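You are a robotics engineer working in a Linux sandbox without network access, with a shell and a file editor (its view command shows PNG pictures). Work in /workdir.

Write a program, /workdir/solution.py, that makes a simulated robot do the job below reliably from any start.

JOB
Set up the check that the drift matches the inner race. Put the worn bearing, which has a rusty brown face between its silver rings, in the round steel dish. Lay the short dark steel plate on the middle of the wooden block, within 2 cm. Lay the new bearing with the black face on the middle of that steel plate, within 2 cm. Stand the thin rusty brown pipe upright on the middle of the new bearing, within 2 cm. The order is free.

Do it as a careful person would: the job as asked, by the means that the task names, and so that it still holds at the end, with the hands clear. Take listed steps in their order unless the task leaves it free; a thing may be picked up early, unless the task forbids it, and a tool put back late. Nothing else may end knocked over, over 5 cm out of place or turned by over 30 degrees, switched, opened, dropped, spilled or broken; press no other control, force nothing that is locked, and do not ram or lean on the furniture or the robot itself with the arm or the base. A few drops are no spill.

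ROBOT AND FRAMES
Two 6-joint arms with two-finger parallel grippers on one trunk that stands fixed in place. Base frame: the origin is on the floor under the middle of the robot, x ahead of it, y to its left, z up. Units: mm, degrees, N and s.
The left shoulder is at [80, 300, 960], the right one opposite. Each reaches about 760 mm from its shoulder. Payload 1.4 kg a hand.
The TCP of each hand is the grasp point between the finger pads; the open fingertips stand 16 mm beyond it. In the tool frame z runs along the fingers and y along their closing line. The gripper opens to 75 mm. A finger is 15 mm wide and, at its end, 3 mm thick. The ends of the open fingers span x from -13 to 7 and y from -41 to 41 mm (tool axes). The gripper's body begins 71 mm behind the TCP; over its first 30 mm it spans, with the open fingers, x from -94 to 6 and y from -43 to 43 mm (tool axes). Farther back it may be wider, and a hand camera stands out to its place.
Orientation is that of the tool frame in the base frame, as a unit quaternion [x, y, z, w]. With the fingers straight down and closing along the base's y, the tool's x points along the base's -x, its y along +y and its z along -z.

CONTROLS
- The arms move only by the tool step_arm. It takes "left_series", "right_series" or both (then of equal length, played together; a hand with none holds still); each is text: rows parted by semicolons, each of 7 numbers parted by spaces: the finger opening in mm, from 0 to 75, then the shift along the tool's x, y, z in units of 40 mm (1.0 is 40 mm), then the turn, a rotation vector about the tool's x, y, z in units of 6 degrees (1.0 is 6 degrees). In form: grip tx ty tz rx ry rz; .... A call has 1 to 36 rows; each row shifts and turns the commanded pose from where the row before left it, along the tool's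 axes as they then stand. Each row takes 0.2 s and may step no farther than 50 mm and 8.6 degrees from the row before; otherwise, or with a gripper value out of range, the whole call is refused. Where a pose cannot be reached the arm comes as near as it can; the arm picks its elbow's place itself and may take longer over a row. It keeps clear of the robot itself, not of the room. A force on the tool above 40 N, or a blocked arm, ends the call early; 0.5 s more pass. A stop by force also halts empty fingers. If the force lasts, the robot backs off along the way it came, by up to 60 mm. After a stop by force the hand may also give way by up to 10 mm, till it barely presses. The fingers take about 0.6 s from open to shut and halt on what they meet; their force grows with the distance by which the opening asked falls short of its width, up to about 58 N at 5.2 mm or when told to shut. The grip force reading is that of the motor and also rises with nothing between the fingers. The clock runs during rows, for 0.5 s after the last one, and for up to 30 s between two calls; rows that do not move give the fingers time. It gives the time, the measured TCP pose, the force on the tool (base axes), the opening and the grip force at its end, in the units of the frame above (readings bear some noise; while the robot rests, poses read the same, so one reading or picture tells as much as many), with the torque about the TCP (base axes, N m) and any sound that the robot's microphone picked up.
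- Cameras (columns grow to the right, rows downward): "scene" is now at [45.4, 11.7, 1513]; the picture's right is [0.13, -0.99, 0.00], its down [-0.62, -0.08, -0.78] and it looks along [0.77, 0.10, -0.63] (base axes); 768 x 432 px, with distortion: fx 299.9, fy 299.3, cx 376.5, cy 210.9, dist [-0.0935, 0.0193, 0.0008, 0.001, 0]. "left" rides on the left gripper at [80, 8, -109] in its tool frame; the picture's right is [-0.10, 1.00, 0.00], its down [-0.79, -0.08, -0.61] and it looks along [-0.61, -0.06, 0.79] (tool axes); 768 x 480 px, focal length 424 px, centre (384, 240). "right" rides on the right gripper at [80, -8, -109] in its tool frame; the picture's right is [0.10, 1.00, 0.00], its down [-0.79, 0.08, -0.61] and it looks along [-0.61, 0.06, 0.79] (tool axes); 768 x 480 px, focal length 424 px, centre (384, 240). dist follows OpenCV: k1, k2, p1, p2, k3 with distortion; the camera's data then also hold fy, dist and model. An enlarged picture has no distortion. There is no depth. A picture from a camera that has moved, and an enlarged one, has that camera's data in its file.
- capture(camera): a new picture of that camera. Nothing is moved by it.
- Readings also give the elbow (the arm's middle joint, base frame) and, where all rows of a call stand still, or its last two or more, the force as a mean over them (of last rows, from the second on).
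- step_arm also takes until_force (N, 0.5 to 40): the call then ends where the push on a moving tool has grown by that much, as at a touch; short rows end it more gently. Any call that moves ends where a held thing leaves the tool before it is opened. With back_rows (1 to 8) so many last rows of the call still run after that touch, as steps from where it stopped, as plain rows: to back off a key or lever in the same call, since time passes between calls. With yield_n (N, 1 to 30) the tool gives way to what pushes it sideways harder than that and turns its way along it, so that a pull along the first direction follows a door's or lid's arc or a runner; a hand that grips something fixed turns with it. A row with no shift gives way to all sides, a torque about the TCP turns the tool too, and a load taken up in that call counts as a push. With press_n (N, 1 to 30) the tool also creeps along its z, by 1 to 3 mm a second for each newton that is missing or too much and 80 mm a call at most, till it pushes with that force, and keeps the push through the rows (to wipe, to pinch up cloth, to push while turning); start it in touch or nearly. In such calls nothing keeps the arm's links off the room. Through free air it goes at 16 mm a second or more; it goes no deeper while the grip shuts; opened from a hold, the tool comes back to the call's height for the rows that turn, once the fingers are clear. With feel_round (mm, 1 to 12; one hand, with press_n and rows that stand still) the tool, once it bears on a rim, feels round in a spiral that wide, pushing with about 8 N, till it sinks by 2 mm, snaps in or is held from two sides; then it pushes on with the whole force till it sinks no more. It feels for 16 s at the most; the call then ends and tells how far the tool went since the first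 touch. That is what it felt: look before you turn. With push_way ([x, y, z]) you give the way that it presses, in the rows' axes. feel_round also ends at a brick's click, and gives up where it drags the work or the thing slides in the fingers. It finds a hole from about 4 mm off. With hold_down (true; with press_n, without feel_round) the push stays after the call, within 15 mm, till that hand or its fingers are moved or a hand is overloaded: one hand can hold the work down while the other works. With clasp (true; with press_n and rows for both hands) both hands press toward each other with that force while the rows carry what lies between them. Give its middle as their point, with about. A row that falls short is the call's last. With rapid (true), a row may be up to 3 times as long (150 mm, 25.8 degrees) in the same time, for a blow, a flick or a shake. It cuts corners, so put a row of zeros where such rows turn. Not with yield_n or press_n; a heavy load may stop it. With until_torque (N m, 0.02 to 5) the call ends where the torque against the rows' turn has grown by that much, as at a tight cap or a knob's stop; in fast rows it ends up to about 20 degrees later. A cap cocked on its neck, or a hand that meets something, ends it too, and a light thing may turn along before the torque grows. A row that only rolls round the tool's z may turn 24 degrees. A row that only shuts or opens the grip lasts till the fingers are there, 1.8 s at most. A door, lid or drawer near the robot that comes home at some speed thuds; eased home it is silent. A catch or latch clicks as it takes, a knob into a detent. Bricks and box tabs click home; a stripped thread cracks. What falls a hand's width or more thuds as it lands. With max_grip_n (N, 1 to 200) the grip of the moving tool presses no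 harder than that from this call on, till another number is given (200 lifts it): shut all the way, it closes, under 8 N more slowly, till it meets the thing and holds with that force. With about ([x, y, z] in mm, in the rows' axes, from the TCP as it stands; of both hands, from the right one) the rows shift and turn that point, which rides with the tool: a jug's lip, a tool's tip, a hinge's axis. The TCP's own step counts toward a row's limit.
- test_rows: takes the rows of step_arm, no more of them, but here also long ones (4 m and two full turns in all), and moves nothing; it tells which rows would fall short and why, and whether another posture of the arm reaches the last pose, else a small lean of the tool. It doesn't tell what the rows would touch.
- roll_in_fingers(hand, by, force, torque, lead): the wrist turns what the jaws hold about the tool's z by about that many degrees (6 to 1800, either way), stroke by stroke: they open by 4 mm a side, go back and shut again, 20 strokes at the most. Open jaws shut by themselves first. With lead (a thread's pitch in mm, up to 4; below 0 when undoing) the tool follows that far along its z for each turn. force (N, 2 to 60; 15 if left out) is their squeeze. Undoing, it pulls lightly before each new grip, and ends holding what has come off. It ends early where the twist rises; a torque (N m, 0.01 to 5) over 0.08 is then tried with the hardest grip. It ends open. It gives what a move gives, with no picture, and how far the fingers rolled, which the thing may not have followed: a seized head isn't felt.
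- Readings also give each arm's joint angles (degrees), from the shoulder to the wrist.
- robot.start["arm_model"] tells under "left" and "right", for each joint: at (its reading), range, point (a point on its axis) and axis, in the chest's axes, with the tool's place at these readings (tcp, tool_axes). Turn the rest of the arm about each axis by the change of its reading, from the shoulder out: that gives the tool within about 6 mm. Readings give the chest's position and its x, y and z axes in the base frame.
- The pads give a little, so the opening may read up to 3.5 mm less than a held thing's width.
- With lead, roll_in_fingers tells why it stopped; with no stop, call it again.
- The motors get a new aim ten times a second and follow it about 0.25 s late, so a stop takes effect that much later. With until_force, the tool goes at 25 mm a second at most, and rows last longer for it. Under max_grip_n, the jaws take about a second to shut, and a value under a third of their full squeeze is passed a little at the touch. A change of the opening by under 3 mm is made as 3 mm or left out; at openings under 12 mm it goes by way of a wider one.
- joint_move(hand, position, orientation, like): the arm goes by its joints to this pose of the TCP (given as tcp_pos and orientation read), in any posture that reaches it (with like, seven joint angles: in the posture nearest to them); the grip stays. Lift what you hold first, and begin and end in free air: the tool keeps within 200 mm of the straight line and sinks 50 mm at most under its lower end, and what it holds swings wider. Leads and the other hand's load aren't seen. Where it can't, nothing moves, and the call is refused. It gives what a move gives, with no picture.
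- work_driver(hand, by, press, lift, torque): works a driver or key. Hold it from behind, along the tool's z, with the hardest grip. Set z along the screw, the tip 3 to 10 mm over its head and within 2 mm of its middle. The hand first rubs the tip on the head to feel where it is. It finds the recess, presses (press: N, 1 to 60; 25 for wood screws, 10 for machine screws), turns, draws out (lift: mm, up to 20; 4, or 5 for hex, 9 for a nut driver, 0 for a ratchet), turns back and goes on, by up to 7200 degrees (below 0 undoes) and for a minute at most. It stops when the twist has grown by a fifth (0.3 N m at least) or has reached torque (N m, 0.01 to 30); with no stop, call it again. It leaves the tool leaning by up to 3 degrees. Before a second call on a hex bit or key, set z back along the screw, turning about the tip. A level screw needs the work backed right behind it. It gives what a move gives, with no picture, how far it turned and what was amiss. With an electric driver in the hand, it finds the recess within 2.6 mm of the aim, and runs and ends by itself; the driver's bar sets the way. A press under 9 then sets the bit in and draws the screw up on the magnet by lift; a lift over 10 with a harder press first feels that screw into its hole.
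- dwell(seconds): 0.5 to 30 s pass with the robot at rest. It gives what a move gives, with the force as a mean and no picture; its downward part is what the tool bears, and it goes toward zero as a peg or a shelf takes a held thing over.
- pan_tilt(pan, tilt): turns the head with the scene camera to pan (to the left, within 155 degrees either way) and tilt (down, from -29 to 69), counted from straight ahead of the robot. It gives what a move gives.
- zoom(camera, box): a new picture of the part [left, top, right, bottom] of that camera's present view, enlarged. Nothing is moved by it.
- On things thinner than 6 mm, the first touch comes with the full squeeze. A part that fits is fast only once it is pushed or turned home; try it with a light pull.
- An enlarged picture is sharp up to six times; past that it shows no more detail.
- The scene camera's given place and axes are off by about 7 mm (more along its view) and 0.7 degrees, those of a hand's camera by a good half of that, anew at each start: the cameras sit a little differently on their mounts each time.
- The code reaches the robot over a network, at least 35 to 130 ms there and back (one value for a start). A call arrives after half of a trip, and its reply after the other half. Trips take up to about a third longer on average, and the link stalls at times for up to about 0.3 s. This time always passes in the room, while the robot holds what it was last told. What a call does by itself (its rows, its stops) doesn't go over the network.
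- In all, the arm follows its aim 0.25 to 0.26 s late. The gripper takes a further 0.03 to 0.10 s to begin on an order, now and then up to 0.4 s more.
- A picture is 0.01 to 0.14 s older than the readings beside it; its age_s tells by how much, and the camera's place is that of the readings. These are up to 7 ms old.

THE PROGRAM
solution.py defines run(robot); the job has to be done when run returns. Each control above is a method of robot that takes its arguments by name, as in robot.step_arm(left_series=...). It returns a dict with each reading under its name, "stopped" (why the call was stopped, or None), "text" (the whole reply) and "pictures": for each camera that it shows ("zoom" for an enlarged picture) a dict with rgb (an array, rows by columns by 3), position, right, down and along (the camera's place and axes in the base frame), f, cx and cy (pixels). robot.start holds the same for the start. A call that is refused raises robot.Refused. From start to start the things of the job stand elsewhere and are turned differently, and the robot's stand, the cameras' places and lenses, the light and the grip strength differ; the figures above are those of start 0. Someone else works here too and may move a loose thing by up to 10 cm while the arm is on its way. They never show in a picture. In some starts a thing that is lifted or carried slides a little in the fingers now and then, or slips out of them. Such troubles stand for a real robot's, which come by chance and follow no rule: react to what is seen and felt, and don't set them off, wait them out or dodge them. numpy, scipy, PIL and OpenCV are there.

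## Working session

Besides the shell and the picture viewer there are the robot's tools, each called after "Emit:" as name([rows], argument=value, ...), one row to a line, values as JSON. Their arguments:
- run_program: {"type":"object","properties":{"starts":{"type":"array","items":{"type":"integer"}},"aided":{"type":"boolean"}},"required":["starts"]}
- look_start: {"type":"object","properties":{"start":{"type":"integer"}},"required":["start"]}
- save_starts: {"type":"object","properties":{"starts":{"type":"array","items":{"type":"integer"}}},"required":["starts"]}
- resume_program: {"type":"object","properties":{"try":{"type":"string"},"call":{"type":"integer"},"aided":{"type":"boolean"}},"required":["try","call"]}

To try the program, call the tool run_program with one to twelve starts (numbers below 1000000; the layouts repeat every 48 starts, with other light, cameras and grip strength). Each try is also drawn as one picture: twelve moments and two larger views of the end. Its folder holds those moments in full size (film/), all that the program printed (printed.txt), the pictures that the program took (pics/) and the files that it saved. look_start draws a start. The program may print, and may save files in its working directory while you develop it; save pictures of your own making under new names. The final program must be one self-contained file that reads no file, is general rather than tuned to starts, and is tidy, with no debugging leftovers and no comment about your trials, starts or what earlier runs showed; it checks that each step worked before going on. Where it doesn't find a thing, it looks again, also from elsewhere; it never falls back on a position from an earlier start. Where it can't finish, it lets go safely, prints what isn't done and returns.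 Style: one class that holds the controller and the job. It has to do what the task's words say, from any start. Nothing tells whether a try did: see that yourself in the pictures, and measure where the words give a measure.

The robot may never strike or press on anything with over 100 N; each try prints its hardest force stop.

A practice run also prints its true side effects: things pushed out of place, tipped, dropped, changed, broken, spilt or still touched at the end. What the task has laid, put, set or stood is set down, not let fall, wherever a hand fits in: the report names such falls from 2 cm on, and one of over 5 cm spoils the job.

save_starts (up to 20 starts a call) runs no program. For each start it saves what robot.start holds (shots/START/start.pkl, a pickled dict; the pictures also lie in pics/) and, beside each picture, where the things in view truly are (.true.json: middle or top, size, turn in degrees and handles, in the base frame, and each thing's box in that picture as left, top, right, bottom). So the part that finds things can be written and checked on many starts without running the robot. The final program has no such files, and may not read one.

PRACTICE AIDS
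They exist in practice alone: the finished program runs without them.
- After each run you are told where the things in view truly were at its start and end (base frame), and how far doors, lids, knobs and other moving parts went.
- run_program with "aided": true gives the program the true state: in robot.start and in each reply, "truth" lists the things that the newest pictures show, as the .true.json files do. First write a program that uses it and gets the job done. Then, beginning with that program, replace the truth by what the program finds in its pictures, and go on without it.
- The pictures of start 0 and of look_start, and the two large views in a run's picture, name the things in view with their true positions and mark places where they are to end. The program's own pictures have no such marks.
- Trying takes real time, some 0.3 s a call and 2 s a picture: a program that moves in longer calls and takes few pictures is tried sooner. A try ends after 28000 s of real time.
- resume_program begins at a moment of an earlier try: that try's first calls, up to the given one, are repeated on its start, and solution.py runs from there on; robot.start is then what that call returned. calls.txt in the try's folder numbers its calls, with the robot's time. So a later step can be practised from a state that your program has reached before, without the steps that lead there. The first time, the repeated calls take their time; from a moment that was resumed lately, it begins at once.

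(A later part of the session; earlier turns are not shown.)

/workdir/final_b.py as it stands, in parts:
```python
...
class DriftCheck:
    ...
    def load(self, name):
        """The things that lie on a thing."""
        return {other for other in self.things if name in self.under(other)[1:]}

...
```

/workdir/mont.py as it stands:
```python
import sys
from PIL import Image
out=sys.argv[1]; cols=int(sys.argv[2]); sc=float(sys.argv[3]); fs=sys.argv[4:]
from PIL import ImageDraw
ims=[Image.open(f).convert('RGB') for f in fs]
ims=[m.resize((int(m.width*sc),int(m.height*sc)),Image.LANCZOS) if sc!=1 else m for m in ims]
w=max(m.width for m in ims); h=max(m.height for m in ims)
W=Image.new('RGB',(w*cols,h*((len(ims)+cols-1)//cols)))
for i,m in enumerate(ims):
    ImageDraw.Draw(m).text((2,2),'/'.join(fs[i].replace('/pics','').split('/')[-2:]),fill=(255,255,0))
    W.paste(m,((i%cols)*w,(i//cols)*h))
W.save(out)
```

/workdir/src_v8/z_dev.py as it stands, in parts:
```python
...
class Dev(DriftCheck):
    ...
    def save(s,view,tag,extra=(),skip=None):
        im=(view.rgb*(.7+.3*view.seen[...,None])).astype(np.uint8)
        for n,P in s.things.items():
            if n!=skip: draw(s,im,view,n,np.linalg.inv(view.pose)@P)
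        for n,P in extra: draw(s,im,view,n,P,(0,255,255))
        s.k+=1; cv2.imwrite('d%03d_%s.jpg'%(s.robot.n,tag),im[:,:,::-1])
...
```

View /workdir/v/m.png

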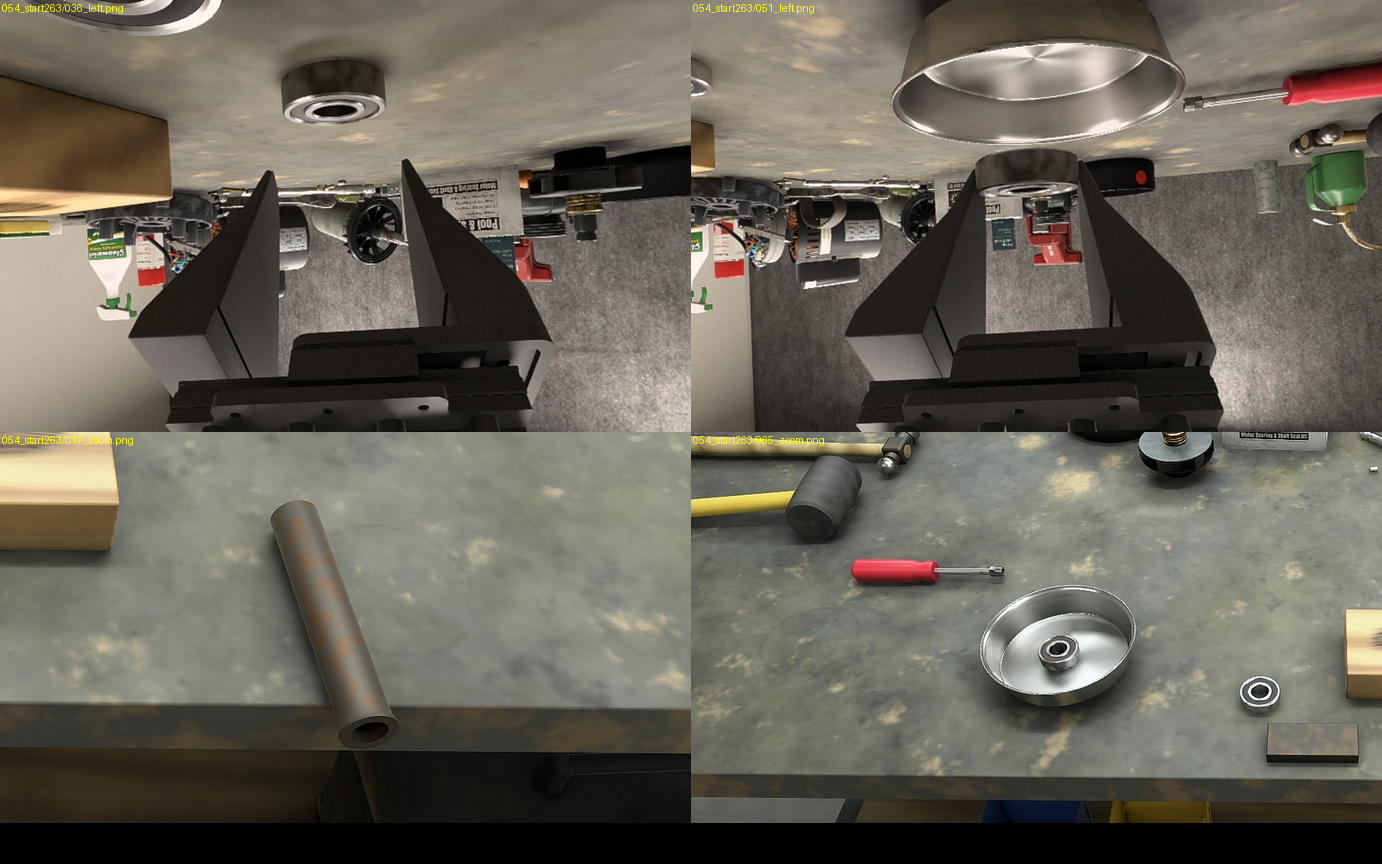

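```bash
cd /workdir && python3 - <<'E'
import json,glob,os
from PIL import Image, ImageDraw
ims=[]
ref=json.load(open('runs/054_start263/pics/065_zoom.json'))
for f in sorted(glob.glob('runs/054_start263/pics/*_zoom.json')):
    d=json.load(open(f))
    if abs(d['f']-ref['f'])<1 and abs(d['cx']-ref['cx'])<1:
        im=Image.open(f[:-5]+'.png').convert('RGB').crop((250,100,768,400)); ImageDraw.Draw(im).text((3,3),os.path.basename(f),fill=(255,255,0)); ims.append(im)
M=Image.new('RGB',(518*3,300*((len(ims)+2)//3)))
for i,c in enumerate(ims): M.paste(c,(518*(i%3),300*(i//3)))
M.resize((M.width*3//4,M.height*3//4)).save('v/m2.png')
for f in sorted(glob.glob('runs/054_start263/pics/*_left.json')):
    d=json.load(open(f)); print(os.path.basename(f),d['position'],d['along'])
E
```

```text
000_left.json [317.3, 308.7, 997.0] [0.6066, -0.0652, -0.7923]
022_left.json [377.1, 91.8, 1051.7] [0.7225, -0.5638, -0.4003]
032_left.json [497.3, 117.6, 961.7] [0.9411, -0.322, -0.1031]
036_left.json [539.8, 99.0, 913.3] [0.9428, -0.3277, -0.0604]
048_left.json [538.2, 98.8, 913.8] [0.9443, -0.3193, -0.0796]
051_left.json [428.4, 281.9, 961.9] [0.9858, -0.1459, -0.082]
101_left.json [511.0, 273.7, 947.4] [0.0904, -0.9943, -0.0578]
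105_left.json [541.9, 218.3, 913.0] [-0.0484, -0.9974, -0.0533]
124_left.json [545.5, 227.4, 911.8] [-0.0564, -0.9955, -0.0757]
126_left.json [444.6, 61.7, 987.3] [0.7607, -0.6446, -0.0764]
132_left.json [504.0, 19.9, 916.8] [0.772, -0.629, 0.0907]
250_left.json [447.4, 230.6, 1049.3] [0.4687, -0.8282, -0.3074]
```

View /workdir/v/m2.png

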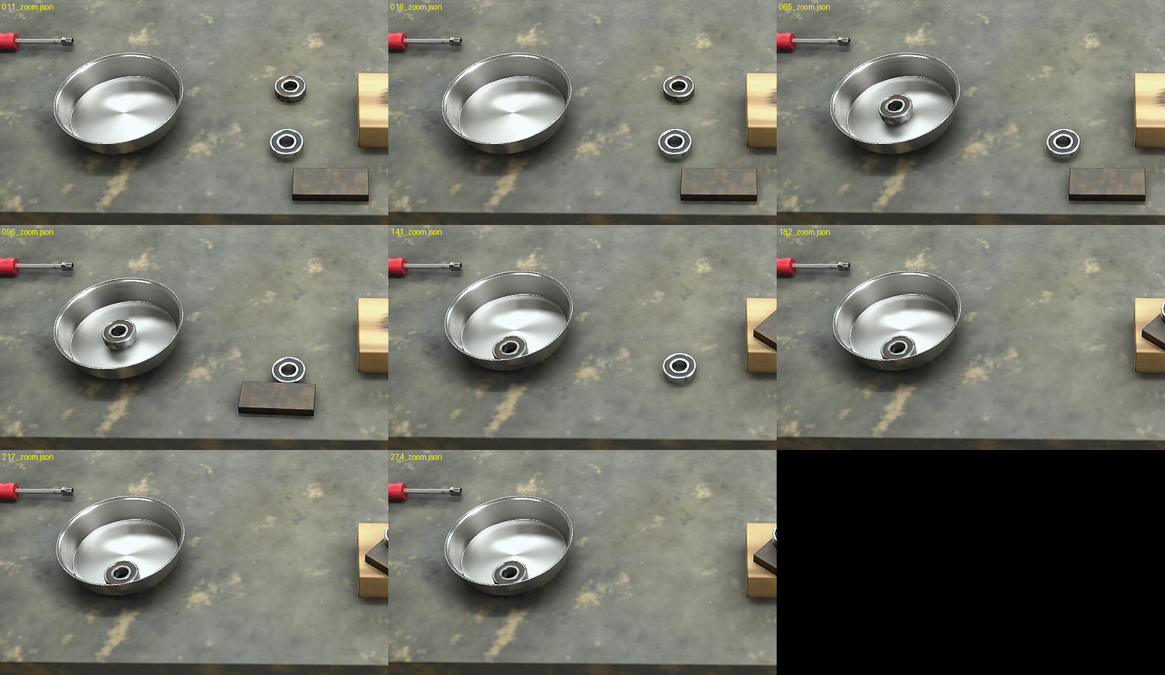

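Emit:
run_program(starts=[269,270,271,272,273,274,275,276,277,278,279,280], aided=false)

```text
start 269: the program ran to its end; ended at 406 s after 208 calls; force stops 0; side effects: none; picture: runs/056_start269/film.png
truly, at the start (base frame, mm): worn bearing middle [688.0, 76.0, 866.0], turned 170.0 degrees; dish top [650.0, 324.0, 874.0], turned 9.0 degrees; short press plate middle [578.0, -184.0, 866.0], turned -90.0 degrees; hardwood block top [670.0, -47.0, 898.0], turned -90.0 degrees; new bearing middle [606.0, 78.0, 866.0], turned 169.0 degrees; steel drift pipe middle [574.0, -276.0, 872.0], turned -85.0 degrees; steel parts dish middle [650.0, 324.0, 881.0], turned 9.0 degrees; new bearing inner race middle [606.0, 78.0, 866.0], turned to 0.0 degrees (shut 0.0, open 360.0); worn bearing inner race middle [688.0, 76.0, 866.0], turned to 0.0 degrees (shut 0.0, open 360.0); hardwood block middle [670.0, -47.0, 879.0], turned -90.0 degrees; long nut driver middle [798.0, 387.0, 871.0], turned -90.0 degrees
truly, at the end (base frame, mm): worn bearing middle [652.0, 325.0, 880.0], turned -172.0 degrees; dish top [650.0, 324.0, 874.0], turned 9.0 degrees; short press plate middle [672.0, -46.0, 904.0], turned -158.0 degrees; hardwood block top [670.0, -47.0, 898.0], turned -90.0 degrees; new bearing middle [672.0, -47.0, 916.0], turned 158.0 degrees; steel drift pipe middle [673.0, -44.0, 990.0], turned -5.0 degrees; worn bearing inner race middle [652.0, 325.0, 880.0], turned to 0.0 degrees (shut 0.0, open 360.0); steel parts dish middle [650.0, 324.0, 881.0], turned 9.0 degrees
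truly, parts that move: new bearing inner race turns from 0 (shut) to 360 (open) degrees: 0 at the start, -0.2 to 0.5 on the way, 0.4 at the end; worn bearing inner race turns from 0 (shut) to 360 (open) degrees: 0 at the start, 0 to 0 on the way, 0 at the end; repair kit box lid turns from 0 (shut) to 150 (open) degrees: -0 at the start, -0 to -0 on the way, -0 at the end; shaft seal box lid turns from 0 (shut) to 150 (open) degrees: -0 at the start, -0 to -0 on the way, -0 at the end; front puller jaw turns from -6 (shut) to 28 (open) degrees: -0.3 at the start, -0.3 to -0.3 on the way, -0.3 at the end; upper puller jaw turns from -6 (shut) to 28 (open) degrees: 21 at the start, 21 to 21 on the way, 21 at the end; puller spindle slides from -60 (shut) to 2 (open) mm: 0 at the start, 0 to 0 on the way, 0 at the end

start 270: the program ran to its end; ended at 641 s after 271 calls; force stops 0; side effects: none; picture: runs/056_start270/film.png
truly, at the start (base frame, mm): worn bearing middle [586.0, 78.0, 866.0], turned 113.0 degrees; dish top [533.0, 232.0, 874.0], turned 86.0 degrees; short press plate middle [464.0, -67.0, 866.0], turned -90.0 degrees; hardwood block top [561.0, -50.0, 898.0], turned -90.0 degrees; new bearing middle [495.0, 101.0, 866.0], turned -59.0 degrees; steel drift pipe middle [424.0, -226.0, 872.0], turned -85.0 degrees; steel parts dish middle [533.0, 232.0, 881.0], turned 86.0 degrees; new bearing inner race middle [495.0, 101.0, 866.0], turned to 0.0 degrees (shut 0.0, open 360.0); worn bearing inner race middle [586.0, 78.0, 866.0], turned to 0.0 degrees (shut 0.0, open 360.0); hardwood block middle [561.0, -50.0, 879.0], turned -90.0 degrees; long nut driver middle [648.0, 437.0, 871.0], turned -90.0 degrees; pump seal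 plate middle [778.0, -295.0, 894.0], turned -105.0 degrees; chrome cap nut middle [807.0, -208.0, 868.0], turned -80.0 degrees; earth lug middle [812.0, -223.0, 866.0], turned -75.0 degrees
truly, at the end (base frame, mm): worn bearing middle [533.0, 234.0, 880.0], turned 122.0 degrees; dish top [533.0, 232.0, 874.0], turned 86.0 degrees; short press plate middle [563.0, -49.0, 904.0], turned -159.0 degrees; hardwood block top [561.0, -50.0, 898.0], turned -90.0 degrees; new bearing middle [566.0, -51.0, 916.0], turned -79.0 degrees; steel drift pipe middle [565.0, -50.0, 990.0], turned -84.0 degrees; long nut driver middle [648.0, 437.0, 871.0], turned -90.0 degrees; worn bearing inner race middle [533.0, 234.0, 880.0], turned to -0.0 degrees (shut 0.0, open 360.0); steel parts dish middle [533.0, 232.0, 881.0], turned 86.0 degrees; housing screw middle [615.0, -690.0, 864.0], turned -10.0 degrees; housing screw middle [623.0, -725.0, 864.0], turned -1.0 degrees; housing screw middle [615.0, -760.0, 864.0], turned 8.0 degrees; housing screw middle [623.0, -795.0, 864.0], turned 17.0 degrees; rubber mallet middle [750.0, 720.0, 889.0], turned -86.0 degrees
truly, parts that move: new bearing inner race turns from 0 (shut) to 360 (open) degrees: 0 at the start, -2.2 to 0.1 on the way, -2.2 at the end; worn bearing inner race turns from 0 (shut) to 360 (open) degrees: 0 at the start, 0 to 0 on the way, -0 at the end; repair kit box lid turns from 0 (shut) to 150 (open) degrees: -0 at the start, -0 to -0 on the way, -0 at the end; bearing box lid turns from 0 (shut) to 150 (open) degrees: -0 at the start, -0 to -0 on the way, -0 at the end; shaft seal box lid turns from 0 (shut) to 150 (open) degrees: -0 at the start, -0 to -0 on the way, -0 at the end
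Looking again: the worn isn't seen where it was.
Looking again: the pipe isn't seen where it was.

start 271: the program ran to its end; ended at 451 s after 217 calls; force stops 0; side effects: none; picture: runs/056_start271/film.png
truly, at the start (base frame, mm): worn bearing middle [645.0, -28.0, 866.0], turned -160.0 degrees; dish top [596.0, 207.0, 874.0], turned -17.0 degrees; short press plate middle [506.0, -147.0, 866.0], turned -90.0 degrees; hardwood block top [620.0, -128.0, 898.0], turned -90.0 degrees; new bearing middle [578.0, -16.0, 866.0], turned 27.0 degrees; steel drift pipe middle [524.0, -226.0, 872.0], turned -85.0 degrees; steel parts dish middle [596.0, 207.0, 881.0], turned -17.0 degrees; hardwood block middle [620.0, -128.0, 879.0], turned -90.0 degrees; new bearing inner race middle [578.0, -16.0, 866.0], turned to 0.0 degrees (shut 0.0, open 360.0); worn bearing inner race middle [645.0, -28.0, 866.0], turned to 0.0 degrees (shut 0.0, open 360.0)
truly, at the end (base frame, mm): worn bearing middle [601.0, 211.0, 880.0], turned -143.0 degrees; dish top [596.0, 207.0, 874.0], turned -17.0 degrees; short press plate middle [622.0, -127.0, 904.0], turned -160.0 degrees; hardwood block top [620.0, -128.0, 898.0], turned -90.0 degrees; new bearing middle [625.0, -129.0, 916.0], turned 27.0 degrees; steel drift pipe middle [625.0, -127.0, 990.0], turned 65.0 degrees; worn bearing inner race middle [601.0, 211.0, 880.0], turned to 0.0 degrees (shut 0.0, open 360.0); steel parts dish middle [596.0, 207.0, 881.0], turned -17.0 degrees; long nut driver middle [748.0, 437.0, 871.0], turned -90.0 degrees; housing screw middle [715.0, -690.0, 864.0], turned -10.0 degrees
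truly, parts that move: new bearing inner race turns from 0 (shut) to 360 (open) degrees: 0 at the start, -1.6 to 0 on the way, -1.6 at the end; worn bearing inner race turns from 0 (shut) to 360 (open) degrees: 0 at the start, 0 to 0 on the way, 0 at the end; front puller jaw turns from -6 (shut) to 28 (open) degrees: -0.3 at the start, -0.3 to -0.3 on the way, -0.3 at the end
Looking again: the right arm was stopped: stopped in row 5 (right hand): the held thing left the tool; the commanded pose is now the measured one.

start 272: the program ran to its end; ended at 599 s after 282 calls; force stops 0; side effects: none; picture: runs/056_start272/film.png
truly, at the start (base frame, mm): worn bearing middle [631.0, -21.0, 866.0], turned 138.0 degrees; dish top [615.0, 164.0, 874.0], turned 33.0 degrees; short press plate middle [497.0, -42.0, 866.0], turned -90.0 degrees; hardwood block top [620.0, -124.0, 898.0], turned -90.0 degrees; new bearing middle [570.0, -4.0, 866.0], turned -90.0 degrees; steel drift pipe middle [524.0, -226.0, 872.0], turned -85.0 degrees; steel parts dish middle [615.0, 164.0, 881.0], turned 33.0 degrees; hardwood block middle [620.0, -124.0, 879.0], turned -90.0 degrees; new bearing inner race middle [570.0, -4.0, 866.0], turned to 0.0 degrees (shut 0.0, open 360.0); worn bearing inner race middle [631.0, -21.0, 866.0], turned to 0.0 degrees (shut 0.0, open 360.0); long nut driver middle [748.0, 437.0, 871.0], turned -90.0 degrees
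truly, at the end (base frame, mm): worn bearing middle [616.0, 167.0, 880.0], turned 157.0 degrees; dish top [615.0, 164.0, 874.0], turned 33.0 degrees; short press plate middle [620.0, -124.0, 904.0], turned -160.0 degrees; hardwood block top [620.0, -124.0, 898.0], turned -90.0 degrees; new bearing middle [623.0, -123.0, 916.0], turned -100.0 degrees; steel drift pipe middle [625.0, -125.0, 990.0], turned 9.0 degrees; long nut driver middle [748.0, 437.0, 871.0], turned -90.0 degrees; housing screw middle [715.0, -690.0, 864.0], turned -10.0 degrees; worn bearing inner race middle [616.0, 167.0, 880.0], turned to 0.0 degrees (shut 0.0, open 360.0)
truly, parts that move: new bearing inner race turns from 0 (shut) to 360 (open) degrees: 0 at the start, -20.5 to 13.8 on the way, -18.6 at the end; worn bearing inner race turns from 0 (shut) to 360 (open) degrees: 0 at the start, 0 to 0 on the way, 0 at the end; repair kit box lid turns from 0 (shut) to 150 (open) degrees: -0 at the start, -0 to -0 on the way, -0 at the end; shaft seal box lid turns from 0 (shut) to 150 (open) degrees: -0 at the start, -0 to -0 on the way, -0 at the end; front puller jaw turns from -6 (shut) to 28 (open) degrees: -0.3 at the start, -0.3 to -0.3 on the way, -0.3 at the end; upper puller jaw turns from -6 (shut) to 28 (open) degrees: 21 at the start, 21 to 21 on the way, 21 at the end; puller spindle slides from -60 (shut) to 2 (open) mm: 0 at the start, 0 to 0 on the way, 0 at the end
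Looking again: the new isn't seen where it was.
Looking again: the new isn't seen where it was.
Looking again: the new isn't seen where it was.

start 273: the program ran to its end; ended at 430 s after 217 calls; force stops 0; side effects: none; picture: runs/056_start273/film.png
truly, at the start (base frame, mm): worn bearing middle [634.0, 116.0, 866.0], turned -155.0 degrees; short press plate middle [511.0, 30.0, 866.0], turned -90.0 degrees; hardwood block top [620.0, 1.0, 898.0], turned -90.0 degrees; new bearing middle [566.0, 137.0, 866.0], turned -139.0 degrees; steel drift pipe middle [524.0, -226.0, 872.0], turned -85.0 degrees; steel parts dish middle [580.0, 361.0, 881.0], turned 175.0 degrees; new bearing inner race middle [566.0, 137.0, 866.0], turned to 0.0 degrees (shut 0.0, open 360.0); worn bearing inner race middle [634.0, 116.0, 866.0], turned to 0.0 degrees (shut 0.0, open 360.0); hardwood block middle [620.0, 1.0, 879.0], turned -90.0 degrees
truly, at the end (base frame, mm): worn bearing middle [589.0, 362.0, 880.0], turned -126.0 degrees; dish top [580.0, 361.0, 874.0], turned 175.0 degrees; short press plate middle [632.0, 9.0, 904.0], turned -149.0 degrees; hardwood block top [620.0, 1.0, 898.0], turned -90.0 degrees; new bearing middle [630.0, 7.0, 916.0], turned -148.0 degrees; steel drift pipe middle [630.0, 5.0, 990.0], turned 41.0 degrees; steel parts dish middle [580.0, 361.0, 881.0], turned 175.0 degrees; worn bearing inner race middle [589.0, 362.0, 880.0], turned to -0.0 degrees (shut 0.0, open 360.0); long nut driver middle [748.0, 437.0, 871.0], turned -90.0 degrees; housing screw middle [715.0, -690.0, 864.0], turned -10.0 degrees
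truly, parts that move: new bearing inner race turns from 0 (shut) to 360 (open) degrees: 0 at the start, -5.9 to 0 on the way, -5.9 at the end; worn bearing inner race turns from 0 (shut) to 360 (open) degrees: 0 at the start, 0 to 0 on the way, -0 at the end; repair kit box lid turns from 0 (shut) to 150 (open) degrees: -0 at the start, -0 to -0 on the way, -0 at the end

start 274: the program ran to its end; ended at 451 s after 242 calls; force stops 0; side effects: none; picture: runs/056_start274/film.png
truly, at the start (base frame, mm): worn bearing middle [662.0, 108.0, 866.0], turned 169.0 degrees; dish top [619.0, 310.0, 874.0], turned -153.0 degrees; short press plate middle [501.0, -14.0, 866.0], turned -90.0 degrees; hardwood block top [620.0, -9.0, 898.0], turned -90.0 degrees; new bearing middle [579.0, 100.0, 866.0], turned 61.0 degrees; steel drift pipe middle [524.0, -226.0, 872.0], turned -85.0 degrees; steel parts dish middle [619.0, 310.0, 881.0], turned -153.0 degrees; new bearing inner race middle [579.0, 100.0, 866.0], turned to 0.0 degrees (shut 0.0, open 360.0); worn bearing inner race middle [662.0, 108.0, 866.0], turned to 0.0 degrees (shut 0.0, open 360.0); hardwood block middle [620.0, -9.0, 879.0], turned -90.0 degrees; long nut driver middle [748.0, 437.0, 871.0], turned -90.0 degrees
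truly, at the end (base frame, mm): worn bearing middle [620.0, 310.0, 880.0], turned -172.0 degrees; dish top [619.0, 310.0, 874.0], turned -153.0 degrees; short press plate middle [620.0, -8.0, 904.0], turned -29.0 degrees; hardwood block top [620.0, -9.0, 898.0], turned -90.0 degrees; new bearing middle [620.0, -9.0, 916.0], turned 52.0 degrees; steel drift pipe middle [621.0, -9.0, 990.0], turned 54.0 degrees; worn bearing inner race middle [620.0, 310.0, 880.0], turned to 0.0 degrees (shut 0.0, open 360.0); steel parts dish middle [619.0, 310.0, 881.0], turned -153.0 degrees; long nut driver middle [748.0, 437.0, 871.0], turned -90.0 degrees; housing screw middle [715.0, -690.0, 864.0], turned -10.0 degrees
truly, parts that move: new bearing inner race turns from 0 (shut) to 360 (open) degrees: 0 at the start, -0.8 to 1.3 on the way, 0.6 at the end; worn bearing inner race turns from 0 (shut) to 360 (open) degrees: 0 at the start, 0 to 0 on the way, 0 at the end; repair kit box lid turns from 0 (shut) to 150 (open) degrees: -0 at the start, -0 to -0 on the way, -0 at the end; shaft seal box lid turns from 0 (shut) to 150 (open) degrees: -0 at the start, -0 to -0 on the way, -0 at the end; bearing box lid turns from 0 (shut) to 150 (open) degrees: -0 at the start, -0 to -0 on the way, -0 at the end; front puller jaw turns from -6 (shut) to 28 (open) degrees: -0.3 at the start, -0.3 to -0.3 on the way, -0.3 at the end; upper puller jaw turns from -6 (shut) to 28 (open) degrees: 21 at the start, 21 to 21 on the way, 21 at the end; puller spindle slides from -60 (shut) to 2 (open) mm: 0 at the start, 0 to 0 on the way, 0 at the end

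start 275: the program ran to its end; ended at 422 s after 213 calls; force stops 0; side effects: none; picture: runs/056_start275/film.png
truly, at the start (base frame, mm): worn bearing middle [632.0, 35.0, 866.0], turned -50.0 degrees; dish top [603.0, 265.0, 874.0], turned -41.0 degrees; short press plate middle [539.0, -82.0, 866.0], turned -90.0 degrees; hardwood block top [620.0, -79.0, 898.0], turned -90.0 degrees; new bearing middle [562.0, 51.0, 866.0], turned 11.0 degrees; steel drift pipe middle [524.0, -176.0, 872.0], turned -85.0 degrees; steel parts dish middle [603.0, 265.0, 881.0], turned -41.0 degrees; new bearing inner race middle [562.0, 51.0, 866.0], turned to 0.0 degrees (shut 0.0, open 360.0); hardwood block middle [620.0, -79.0, 879.0], turned -90.0 degrees; worn bearing inner race middle [632.0, 35.0, 866.0], turned to 0.0 degrees (shut 0.0, open 360.0)
truly, at the end (base frame, mm): worn bearing middle [605.0, 268.0, 880.0], turned -30.0 degrees; dish top [603.0, 265.0, 874.0], turned -41.0 degrees; short press plate middle [616.0, -79.0, 904.0], turned -159.0 degrees; hardwood block top [620.0, -79.0, 898.0], turned -90.0 degrees; new bearing middle [618.0, -79.0, 916.0], turned 2.0 degrees; steel drift pipe middle [619.0, -81.0, 990.0], turned 6.0 degrees; worn bearing inner race middle [605.0, 268.0, 880.0], turned to 0.0 degrees (shut 0.0, open 360.0); steel parts dish middle [603.0, 265.0, 881.0], turned -41.0 degrees; housing screw middle [715.0, -640.0, 864.0], turned -10.0 degrees; long nut driver middle [748.0, 487.0, 871.0], turned -90.0 degrees; housing screw middle [723.0, -675.0, 864.0], turned -1.0 degrees; housing screw middle [715.0, -710.0, 864.0], turned 8.0 degrees
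truly, parts that move: new bearing inner race turns from 0 (shut) to 360 (open) degrees: 0 at the start, -0.3 to 0 on the way, -0.3 at the end; worn bearing inner race turns from 0 (shut) to 360 (open) degrees: 0 at the start, 0 to 0 on the way, 0 at the end

start 276: the program ran to its end; ended at 539 s after 242 calls; force stops 0; side effects: none; picture: runs/056_start276/film.png
truly, at the start (base frame, mm): worn bearing middle [644.0, 22.0, 866.0], turned 11.0 degrees; dish top [582.0, 207.0, 874.0], turned 147.0 degrees; short press plate middle [493.0, -61.0, 866.0], turned -90.0 degrees; hardwood block top [620.0, -91.0, 898.0], turned -90.0 degrees; new bearing middle [582.0, 36.0, 866.0], turned 27.0 degrees; steel drift pipe middle [524.0, -226.0, 872.0], turned -85.0 degrees; steel parts dish middle [582.0, 207.0, 881.0], turned 147.0 degrees; hardwood block middle [620.0, -91.0, 879.0], turned -90.0 degrees; new bearing inner race middle [582.0, 36.0, 866.0], turned to 0.0 degrees (shut 0.0, open 360.0); worn bearing inner race middle [644.0, 22.0, 866.0], turned to 0.0 degrees (shut 0.0, open 360.0); long nut driver middle [748.0, 437.0, 871.0], turned -90.0 degrees
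truly, at the end (base frame, mm): worn bearing middle [578.0, 210.0, 880.0], turned 30.0 degrees; dish top [582.0, 207.0, 874.0], turned 147.0 degrees; short press plate middle [619.0, -90.0, 904.0], turned -160.0 degrees; hardwood block top [620.0, -91.0, 898.0], turned -90.0 degrees; new bearing middle [620.0, -91.0, 916.0], turned 14.0 degrees; steel drift pipe middle [618.0, -91.0, 990.0], turned 13.0 degrees; worn bearing inner race middle [578.0, 210.0, 880.0], turned to 0.0 degrees (shut 0.0, open 360.0); steel parts dish middle [582.0, 207.0, 881.0], turned 147.0 degrees; long nut driver middle [748.0, 437.0, 871.0], turned -90.0 degrees; housing screw middle [715.0, -690.0, 864.0], turned -10.0 degrees
truly, parts that move: new bearing inner race turns from 0 (shut) to 360 (open) degrees: 0 at the start, -0.3 to 0.4 on the way, 0.3 at the end; worn bearing inner race turns from 0 (shut) to 360 (open) degrees: 0 at the start, 0 to 0 on the way, 0 at the end; front puller jaw turns from -6 (shut) to 28 (open) degrees: -0.3 at the start, -0.3 to -0.3 on the way, -0.3 at the end
Looking again: the right arm was stopped: stopped in row 4 (right hand): the held thing left the tool; the commanded pose is now the measured one.
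Looking again: the right arm was stopped: stopped in row 4 (right hand): the held thing left the tool; the commanded pose is now the measured one.

start 277: the program ran to its end; ended at 420 s after 209 calls; force stops 0; side effects: none; picture: runs/056_start277/film.png
truly, at the start (base frame, mm): worn bearing middle [628.0, 82.0, 866.0], turned -177.0 degrees; dish top [597.0, 260.0, 874.0], turned 122.0 degrees; short press plate middle [513.0, -79.0, 866.0], turned -90.0 degrees; hardwood block top [620.0, -70.0, 898.0], turned -90.0 degrees; new bearing middle [550.0, 62.0, 866.0], turned 151.0 degrees; steel drift pipe middle [524.0, -176.0, 872.0], turned -85.0 degrees; steel parts dish middle [597.0, 260.0, 881.0], turned 122.0 degrees; new bearing inner race middle [550.0, 62.0, 866.0], turned to 0.0 degrees (shut 0.0, open 360.0); hardwood block middle [620.0, -70.0, 879.0], turned -90.0 degrees; worn bearing inner race middle [628.0, 82.0, 866.0], turned to 0.0 degrees (shut 0.0, open 360.0)
truly, at the end (base frame, mm): worn bearing middle [601.0, 262.0, 880.0], turned -158.0 degrees; dish top [597.0, 260.0, 874.0], turned 122.0 degrees; short press plate middle [618.0, -69.0, 904.0], turned -149.0 degrees; hardwood block top [620.0, -70.0, 898.0], turned -90.0 degrees; new bearing middle [618.0, -72.0, 916.0], turned 130.0 degrees; steel drift pipe middle [616.0, -71.0, 990.0], turned 54.0 degrees; worn bearing inner race middle [601.0, 262.0, 880.0], turned to -0.0 degrees (shut 0.0, open 360.0); steel parts dish middle [597.0, 260.0, 881.0], turned 122.0 degrees; housing screw middle [715.0, -640.0, 864.0], turned -10.0 degrees; long nut driver middle [748.0, 487.0, 871.0], turned -90.0 degrees; housing screw middle [723.0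, -675.0, 864.0], turned -1.0 degrees; housing screw middle [715.0, -710.0, 864.0], turned 8.0 degrees
truly, parts that move: new bearing inner race turns from 0 (shut) to 360 (open) degrees: 0 at the start, 0 to 0 on the way, 0 at the end; worn bearing inner race turns from 0 (shut) to 360 (open) degrees: 0 at the start, 0 to 0 on the way, -0 at the end; front puller jaw turns from -6 (shut) to 28 (open) degrees: -0.3 at the start, -0.3 to -0.3 on the way, -0.3 at the end

start 278: the program ran to its end; ended at 405 s after 198 calls; force stops 0; side effects: none; picture: runs/056_start278/film.png
truly, at the start (base frame, mm): worn bearing middle [670.0, 21.0, 866.0], turned -168.0 degrees; dish top [605.0, 271.0, 874.0], turned 82.0 degrees; short press plate middle [528.0, -218.0, 866.0], turned -90.0 degrees; hardwood block top [620.0, -108.0, 898.0], turned -90.0 degrees; new bearing middle [575.0, 30.0, 866.0], turned -60.0 degrees; steel drift pipe middle [524.0, -326.0, 872.0], turned -85.0 degrees; steel parts dish middle [605.0, 271.0, 881.0], turned 82.0 degrees; hardwood block middle [620.0, -108.0, 879.0], turned -90.0 degrees; new bearing inner race middle [575.0, 30.0, 866.0], turned to 0.0 degrees (shut 0.0, open 360.0); long nut driver middle [748.0, 337.0, 871.0], turned -90.0 degrees; worn bearing inner race middle [670.0, 21.0, 866.0], turned to 0.0 degrees (shut 0.0, open 360.0)
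truly, at the end (base frame, mm): worn bearing middle [604.0, 270.0, 880.0], turned -148.0 degrees; dish top [605.0, 271.0, 874.0], turned 82.0 degrees; short press plate middle [621.0, -109.0, 904.0], turned -158.0 degrees; hardwood block top [620.0, -108.0, 898.0], turned -90.0 degrees; new bearing middle [622.0, -110.0, 916.0], turned -70.0 degrees; steel drift pipe middle [622.0, -109.0, 990.0], turned 34.0 degrees; worn bearing inner race middle [604.0, 270.0, 880.0], turned to 0.0 degrees (shut 0.0, open 360.0); steel parts dish middle [605.0, 271.0, 881.0], turned 82.0 degrees; long nut driver middle [748.0, 337.0, 871.0], turned -90.0 degrees
truly, parts that move: new bearing inner race turns from 0 (shut) to 360 (open) degrees: 0 at the start, -0.9 to 0 on the way, -0.9 at the end; worn bearing inner race turns from 0 (shut) to 360 (open) degrees: 0 at the start, 0 to 0 on the way, 0 at the end; repair kit box lid turns from 0 (shut) to 150 (open) degrees: -0 at the start, -0 to -0 on the way, -0 at the end; shaft seal box lid turns from 0 (shut) to 150 (open) degrees: -0 at the start, -0 to -0 on the way, -0 at the end; front puller jaw turns from -6 (shut) to 28 (open) degrees: -0.3 at the start, -0.3 to -0.3 on the way, -0.3 at the end; upper puller jaw turns from -6 (shut) to 28 (open) degrees: 21 at the start, 21 to 21 on the way, 21 at the end; puller spindle slides from -60 (shut) to 2 (open) mm: 0 at the start, 0 to 0 on the way, 0 at the end

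start 279: the program ran to its end; ended at 627 s after 285 calls; force stops 0; side effects: none; picture: runs/056_start279/film.png
truly, at the start (base frame, mm): worn bearing middle [717.0, -58.0, 866.0], turned -23.0 degrees; dish top [655.0, 77.0, 874.0], turned -83.0 degrees; short press plate middle [546.0, -110.0, 866.0], turned -90.0 degrees; hardwood block top [670.0, -158.0, 898.0], turned -90.0 degrees; new bearing middle [615.0, -56.0, 866.0], turned -69.0 degrees; steel drift pipe middle [574.0, -276.0, 872.0], turned -85.0 degrees; hardwood block middle [670.0, -158.0, 879.0], turned -90.0 degrees; new bearing inner race middle [615.0, -56.0, 866.0], turned to 0.0 degrees (shut 0.0, open 360.0); steel parts dish middle [655.0, 77.0, 881.0], turned -83.0 degrees; worn bearing inner race middle [717.0, -58.0, 866.0], turned to 0.0 degrees (shut 0.0, open 360.0); long nut driver middle [798.0, 387.0, 871.0], turned -90.0 degrees
truly, at the end (base frame, mm): worn bearing middle [649.0, 73.0, 880.0], turned -5.0 degrees; dish top [655.0, 77.0, 874.0], turned -83.0 degrees; short press plate middle [670.0, -157.0, 904.0], turned -159.0 degrees; hardwood block top [670.0, -158.0, 898.0], turned -90.0 degrees; new bearing middle [670.0, -158.0, 916.0], turned -78.0 degrees; steel drift pipe middle [670.0, -156.0, 990.0], turned -3.0 degrees
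truly, parts that move: new bearing inner race turns from 0 (shut) to 360 (open) degrees: 0 at the start, -0.1 to 0 on the way, -0.1 at the end; worn bearing inner race turns from 0 (shut) to 360 (open) degrees: 0 at the start, 0 to 1.4 on the way, 1.4 at the end; repair kit box lid turns from 0 (shut) to 150 (open) degrees: -0 at the start, -0 to -0 on the way, -0 at the end; front puller jaw turns from -6 (shut) to 28 (open) degrees: -0.3 at the start, -0.3 to -0.3 on the way, -0.3 at the end
Looking again: the plate isn't seen where it was.

start 280: the program ran to its end; ended at 396 s after 194 calls; force stops 0; side effects: none; picture: runs/056_start280/film.png
truly, at the start (base frame, mm): worn bearing middle [624.0, 13.0, 866.0], turned -77.0 degrees; dish top [583.0, 185.0, 874.0], turned 26.0 degrees; short press plate middle [496.0, -76.0, 866.0], turned -90.0 degrees; hardwood block top [620.0, -90.0, 898.0], turned -90.0 degrees; new bearing middle [551.0, 20.0, 866.0], turned -64.0 degrees; steel drift pipe middle [524.0, -226.0, 872.0], turned -85.0 degrees; steel parts dish middle [583.0, 185.0, 881.0], turned 26.0 degrees; hardwood block middle [620.0, -90.0, 879.0], turned -90.0 degrees; new bearing inner race middle [551.0, 20.0, 866.0], turned to 0.0 degrees (shut 0.0, open 360.0); worn bearing inner race middle [624.0, 13.0, 866.0], turned to 0.0 degrees (shut 0.0, open 360.0); long nut driver middle [748.0, 437.0, 871.0], turned -90.0 degrees
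truly, at the end (base frame, mm): worn bearing middle [582.0, 187.0, 880.0], turned -59.0 degrees; dish top [583.0, 185.0, 874.0], turned 26.0 degrees; short press plate middle [618.0, -90.0, 904.0], turned -159.0 degrees; hardwood block top [620.0, -90.0, 898.0], turned -90.0 degrees; new bearing middle [617.0, -90.0, 916.0], turned -75.0 degrees; steel drift pipe middle [616.0, -89.0, 990.0], turned 24.0 degrees; worn bearing inner race middle [582.0, 187.0, 880.0], turned to 0.0 degrees (shut 0.0, open 360.0); steel parts dish middle [583.0, 185.0, 881.0], turned 26.0 degrees; long nut driver middle [748.0, 437.0, 871.0], turned -90.0 degrees; housing screw middle [715.0, -690.0, 864.0], turned -10.0 degrees
truly, parts that move: new bearing inner race turns from 0 (shut) to 360 (open) degrees: 0 at the start, -1.7 to 0 on the way, -1.6 at the end; worn bearing inner race turns from 0 (shut) to 360 (open) degrees: 0 at the start, 0 to 0 on the way, 0 at the end; front puller jaw turns from -6 (shut) to 28 (open) degrees: -0.3 at the start, -0.3 to -0.3 on the way, -0.3 at the end
```

```bash
cd /workdir && cat > ends.py <<'E'
from PIL import Image, ImageDraw
import glob,sys
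ims=[]
for d in sorted(glob.glob(f'runs/{sys.argv[1]}_start*')):
    f=sorted(glob.glob(d+'/film/*.png'))[-1]
    im=Image.open(f).convert('RGB'); w,h=im.size
    c=im.crop((int(w*.25),int(h*.3),int(w*.75),int(h*.68))).resize((384,164),Image.LANCZOS)
    ImageDraw.Draw(c).text((3,3),d[-3:],fill=(255,255,0)); ims.append(c)
M=Image.new('RGB',(384*3,164*4))
for i,c in enumerate(ims): M.paste(c,(384*(i%3),164*(i//3)))
M.save('v/m.png')
E
python3 ends.py 056; ls runs/056_start272/pics/*.png | xargs -n1 basename | tr '\n' ' '
```

```text
000_left.png 000_right.png 000_scene.png 007_scene.png 008_zoom.png 009_zoom.png 010_zoom.png 011_zoom.png 012_zoom.png 014_zoom.png 015_zoom.png 016_zoom.png 017_zoom.png 019_zoom.png 022_left.png 026_right.png 032_left.png 037_left.png 046_left.png 048_left.png 061_zoom.png 062_zoom.png 063_zoom.png 065_zoom.png 068_right.png 070_right.png 084_right.png 087_right.png 091_right.png 101_zoom.png 102_zoom.png 103_zoom.png 104_zoom.png 107_right.png 114_right.png 127_right.png 129_right.png 133_right.png 140_zoom.png 141_zoom.png 142_zoom.png 143_zoom.png 146_right.png 150_right.png 165_right.png 179_zoom.png 180_zoom.png 181_zoom.png 182_zoom.png 186_right.png 189_right.png 201_right.png 203_right.png 211_left.png 212_right.png 219_zoom.png 220_zoom.png 222_right.png 230_left.png 231_right.png 238_zoom.png 239_zoom.png 241_right.png 249_left.png 250_right.png 256_zoom.png 257_zoom.png 269_zoom.png 270_zoom.png 271_zoom.png 272_zoom.png 275_right.png 278_right.png 289_right.png 293_right.png 299_left.png 300_right.png 301_zoom.png 305_right.png 306_zoom.png 310_right.png 311_zoom.png 320_zoom.png 321_zoom.png 322_zoom.png 323_zoom.png 
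```

View /workdir/v/m.png

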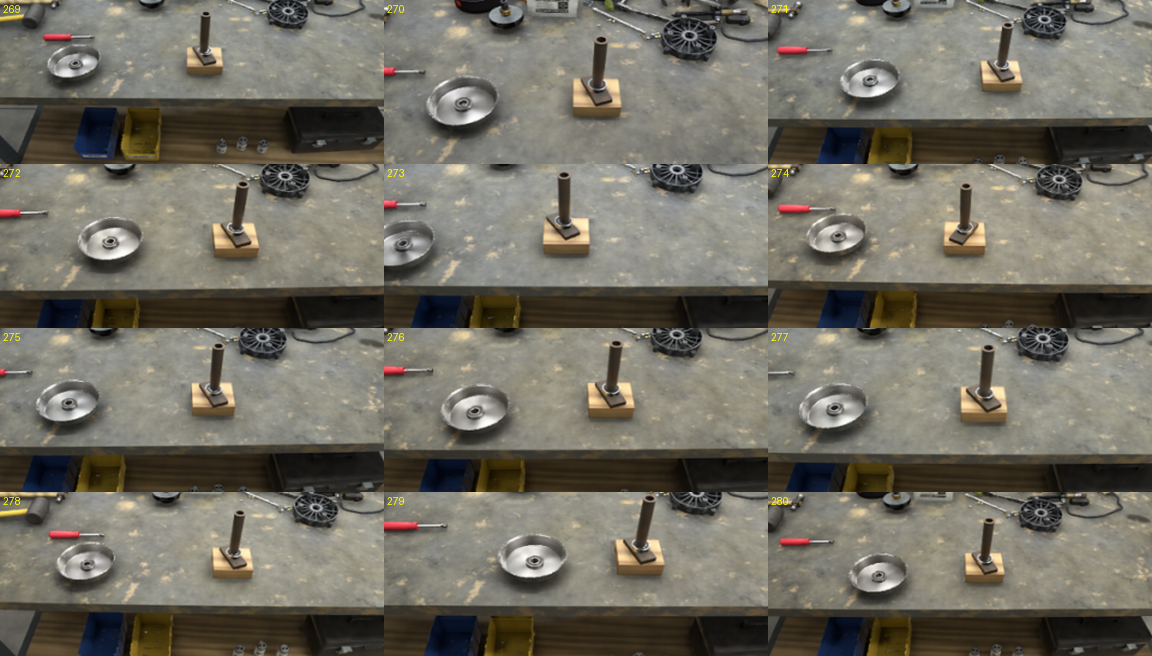

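View /workdir/runs/056_start272/film.png

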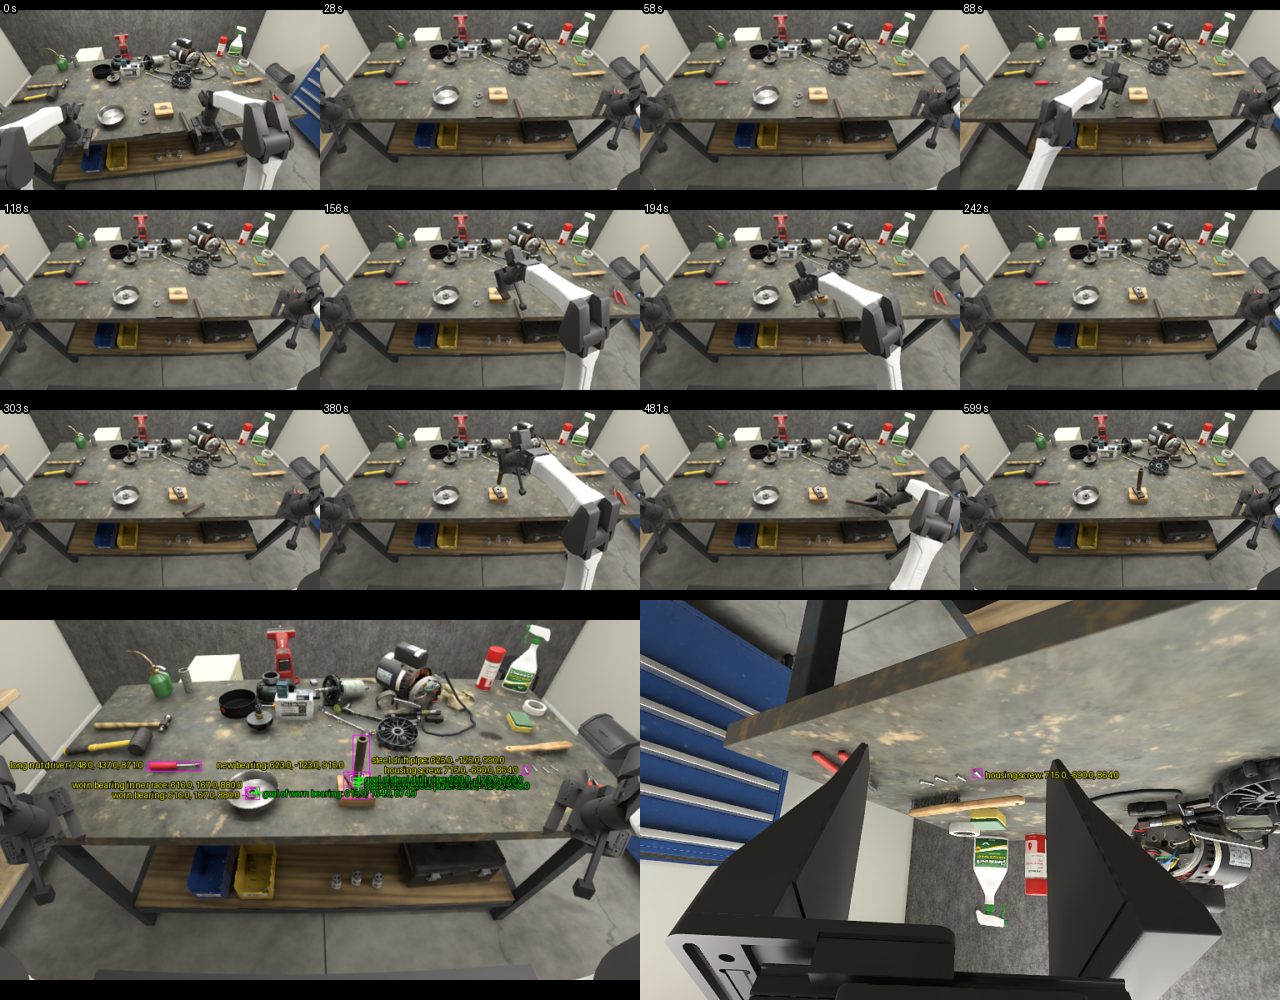

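```bash
cd /workdir && p=runs/056_start272/pics; python3 mont.py v/m.png 3 0.6 $p/201_right.png $p/203_right.png $p/212_right.png $p/222_right.png $p/231_right.png $p/300_right.png; for n in 203 212 231 250 300; do cat $p/${n}_right.json; echo; done
```

```text
{"position": [399.4, -221.5, 1009.6], "right": [-0.409, 0.9088, -0.0828], "down": [0.0431, 0.1098, 0.993], "along": [0.9115, 0.4025, -0.084], "f": 424.2, "cx": 384.0, "cy": 240.0, "age_s": 0.043}
{"position": [491.9, -181.3, 1026.7], "right": [-0.3977, 0.9148, -0.071], "down": [-0.0099, 0.073, 0.9972], "along": [0.9175, 0.3974, -0.02], "f": 424.2, "cx": 384.0, "cy": 240.0, "age_s": 0.05}
{"position": [492.1, -181.3, 1027.4], "right": [-0.4018, 0.9132, -0.0684], "down": [-0.0077, 0.0713, 0.9974], "along": [0.9157, 0.4013, -0.0216], "f": 424.2, "cx": 384.0, "cy": 240.0, "age_s": 0.049}
{"position": [493.7, -181.2, 1026.5], "right": [-0.4049, 0.9116, -0.0711], "down": [-0.0171, 0.0703, 0.9974], "along": [0.9142, 0.4051, -0.0129], "f": 424.2, "cx": 384.0, "cy": 240.0, "age_s": 0.02}
{"position": [498.4, -178.2, 948.2], "right": [-0.3817, 0.9223, -0.0615], "down": [-0.2585, -0.0426, 0.9651], "along": [0.8875, 0.3842, 0.2546], "f": 424.2, "cx": 384.0, "cy": 240.0, "age_s": 0.045}
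```

View /workdir/v/m.png

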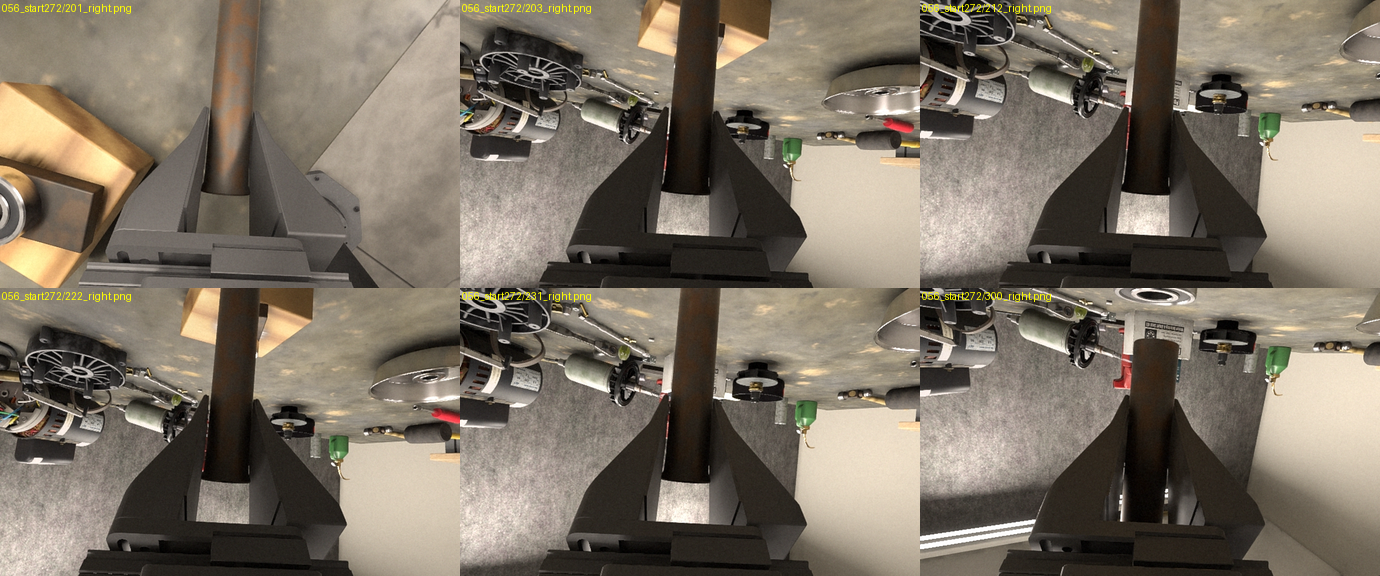

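```bash
cd /workdir && p=runs/056_start272/pics; python3 mont.py v/m.png 3 0.6 $p/179_zoom.png $p/181_zoom.png $p/186_right.png $p/189_right.png $p/201_right.png $p/211_left.png; for n in 186 189 201; do cat $p/${n}_right.json; echo; done
```

```text
{"position": [576.8, -273.9, 1079.8], "right": [-0.8221, -0.5688, 0.0252], "down": [-0.5627, 0.8184, 0.1166], "along": [-0.087, 0.0817, -0.9928], "f": 424.2, "cx": 384.0, "cy": 240.0, "age_s": 0.048}
{"position": [551.8, -247.6, 1033.6], "right": [-0.8268, -0.5623, -0.0128], "down": [-0.5558, 0.8133, 0.1724], "along": [-0.0866, 0.1497, -0.9849], "f": 424.2, "cx": 384.0, "cy": 240.0, "age_s": 0.03}
{"position": [558.4, -249.8, 1037.7], "right": [-0.8132, -0.5819, -0.0123], "down": [-0.5735, 0.7975, 0.1873], "along": [-0.0992, 0.1593, -0.9822], "f": 424.2, "cx": 384.0, "cy": 240.0, "age_s": 0.021}
```

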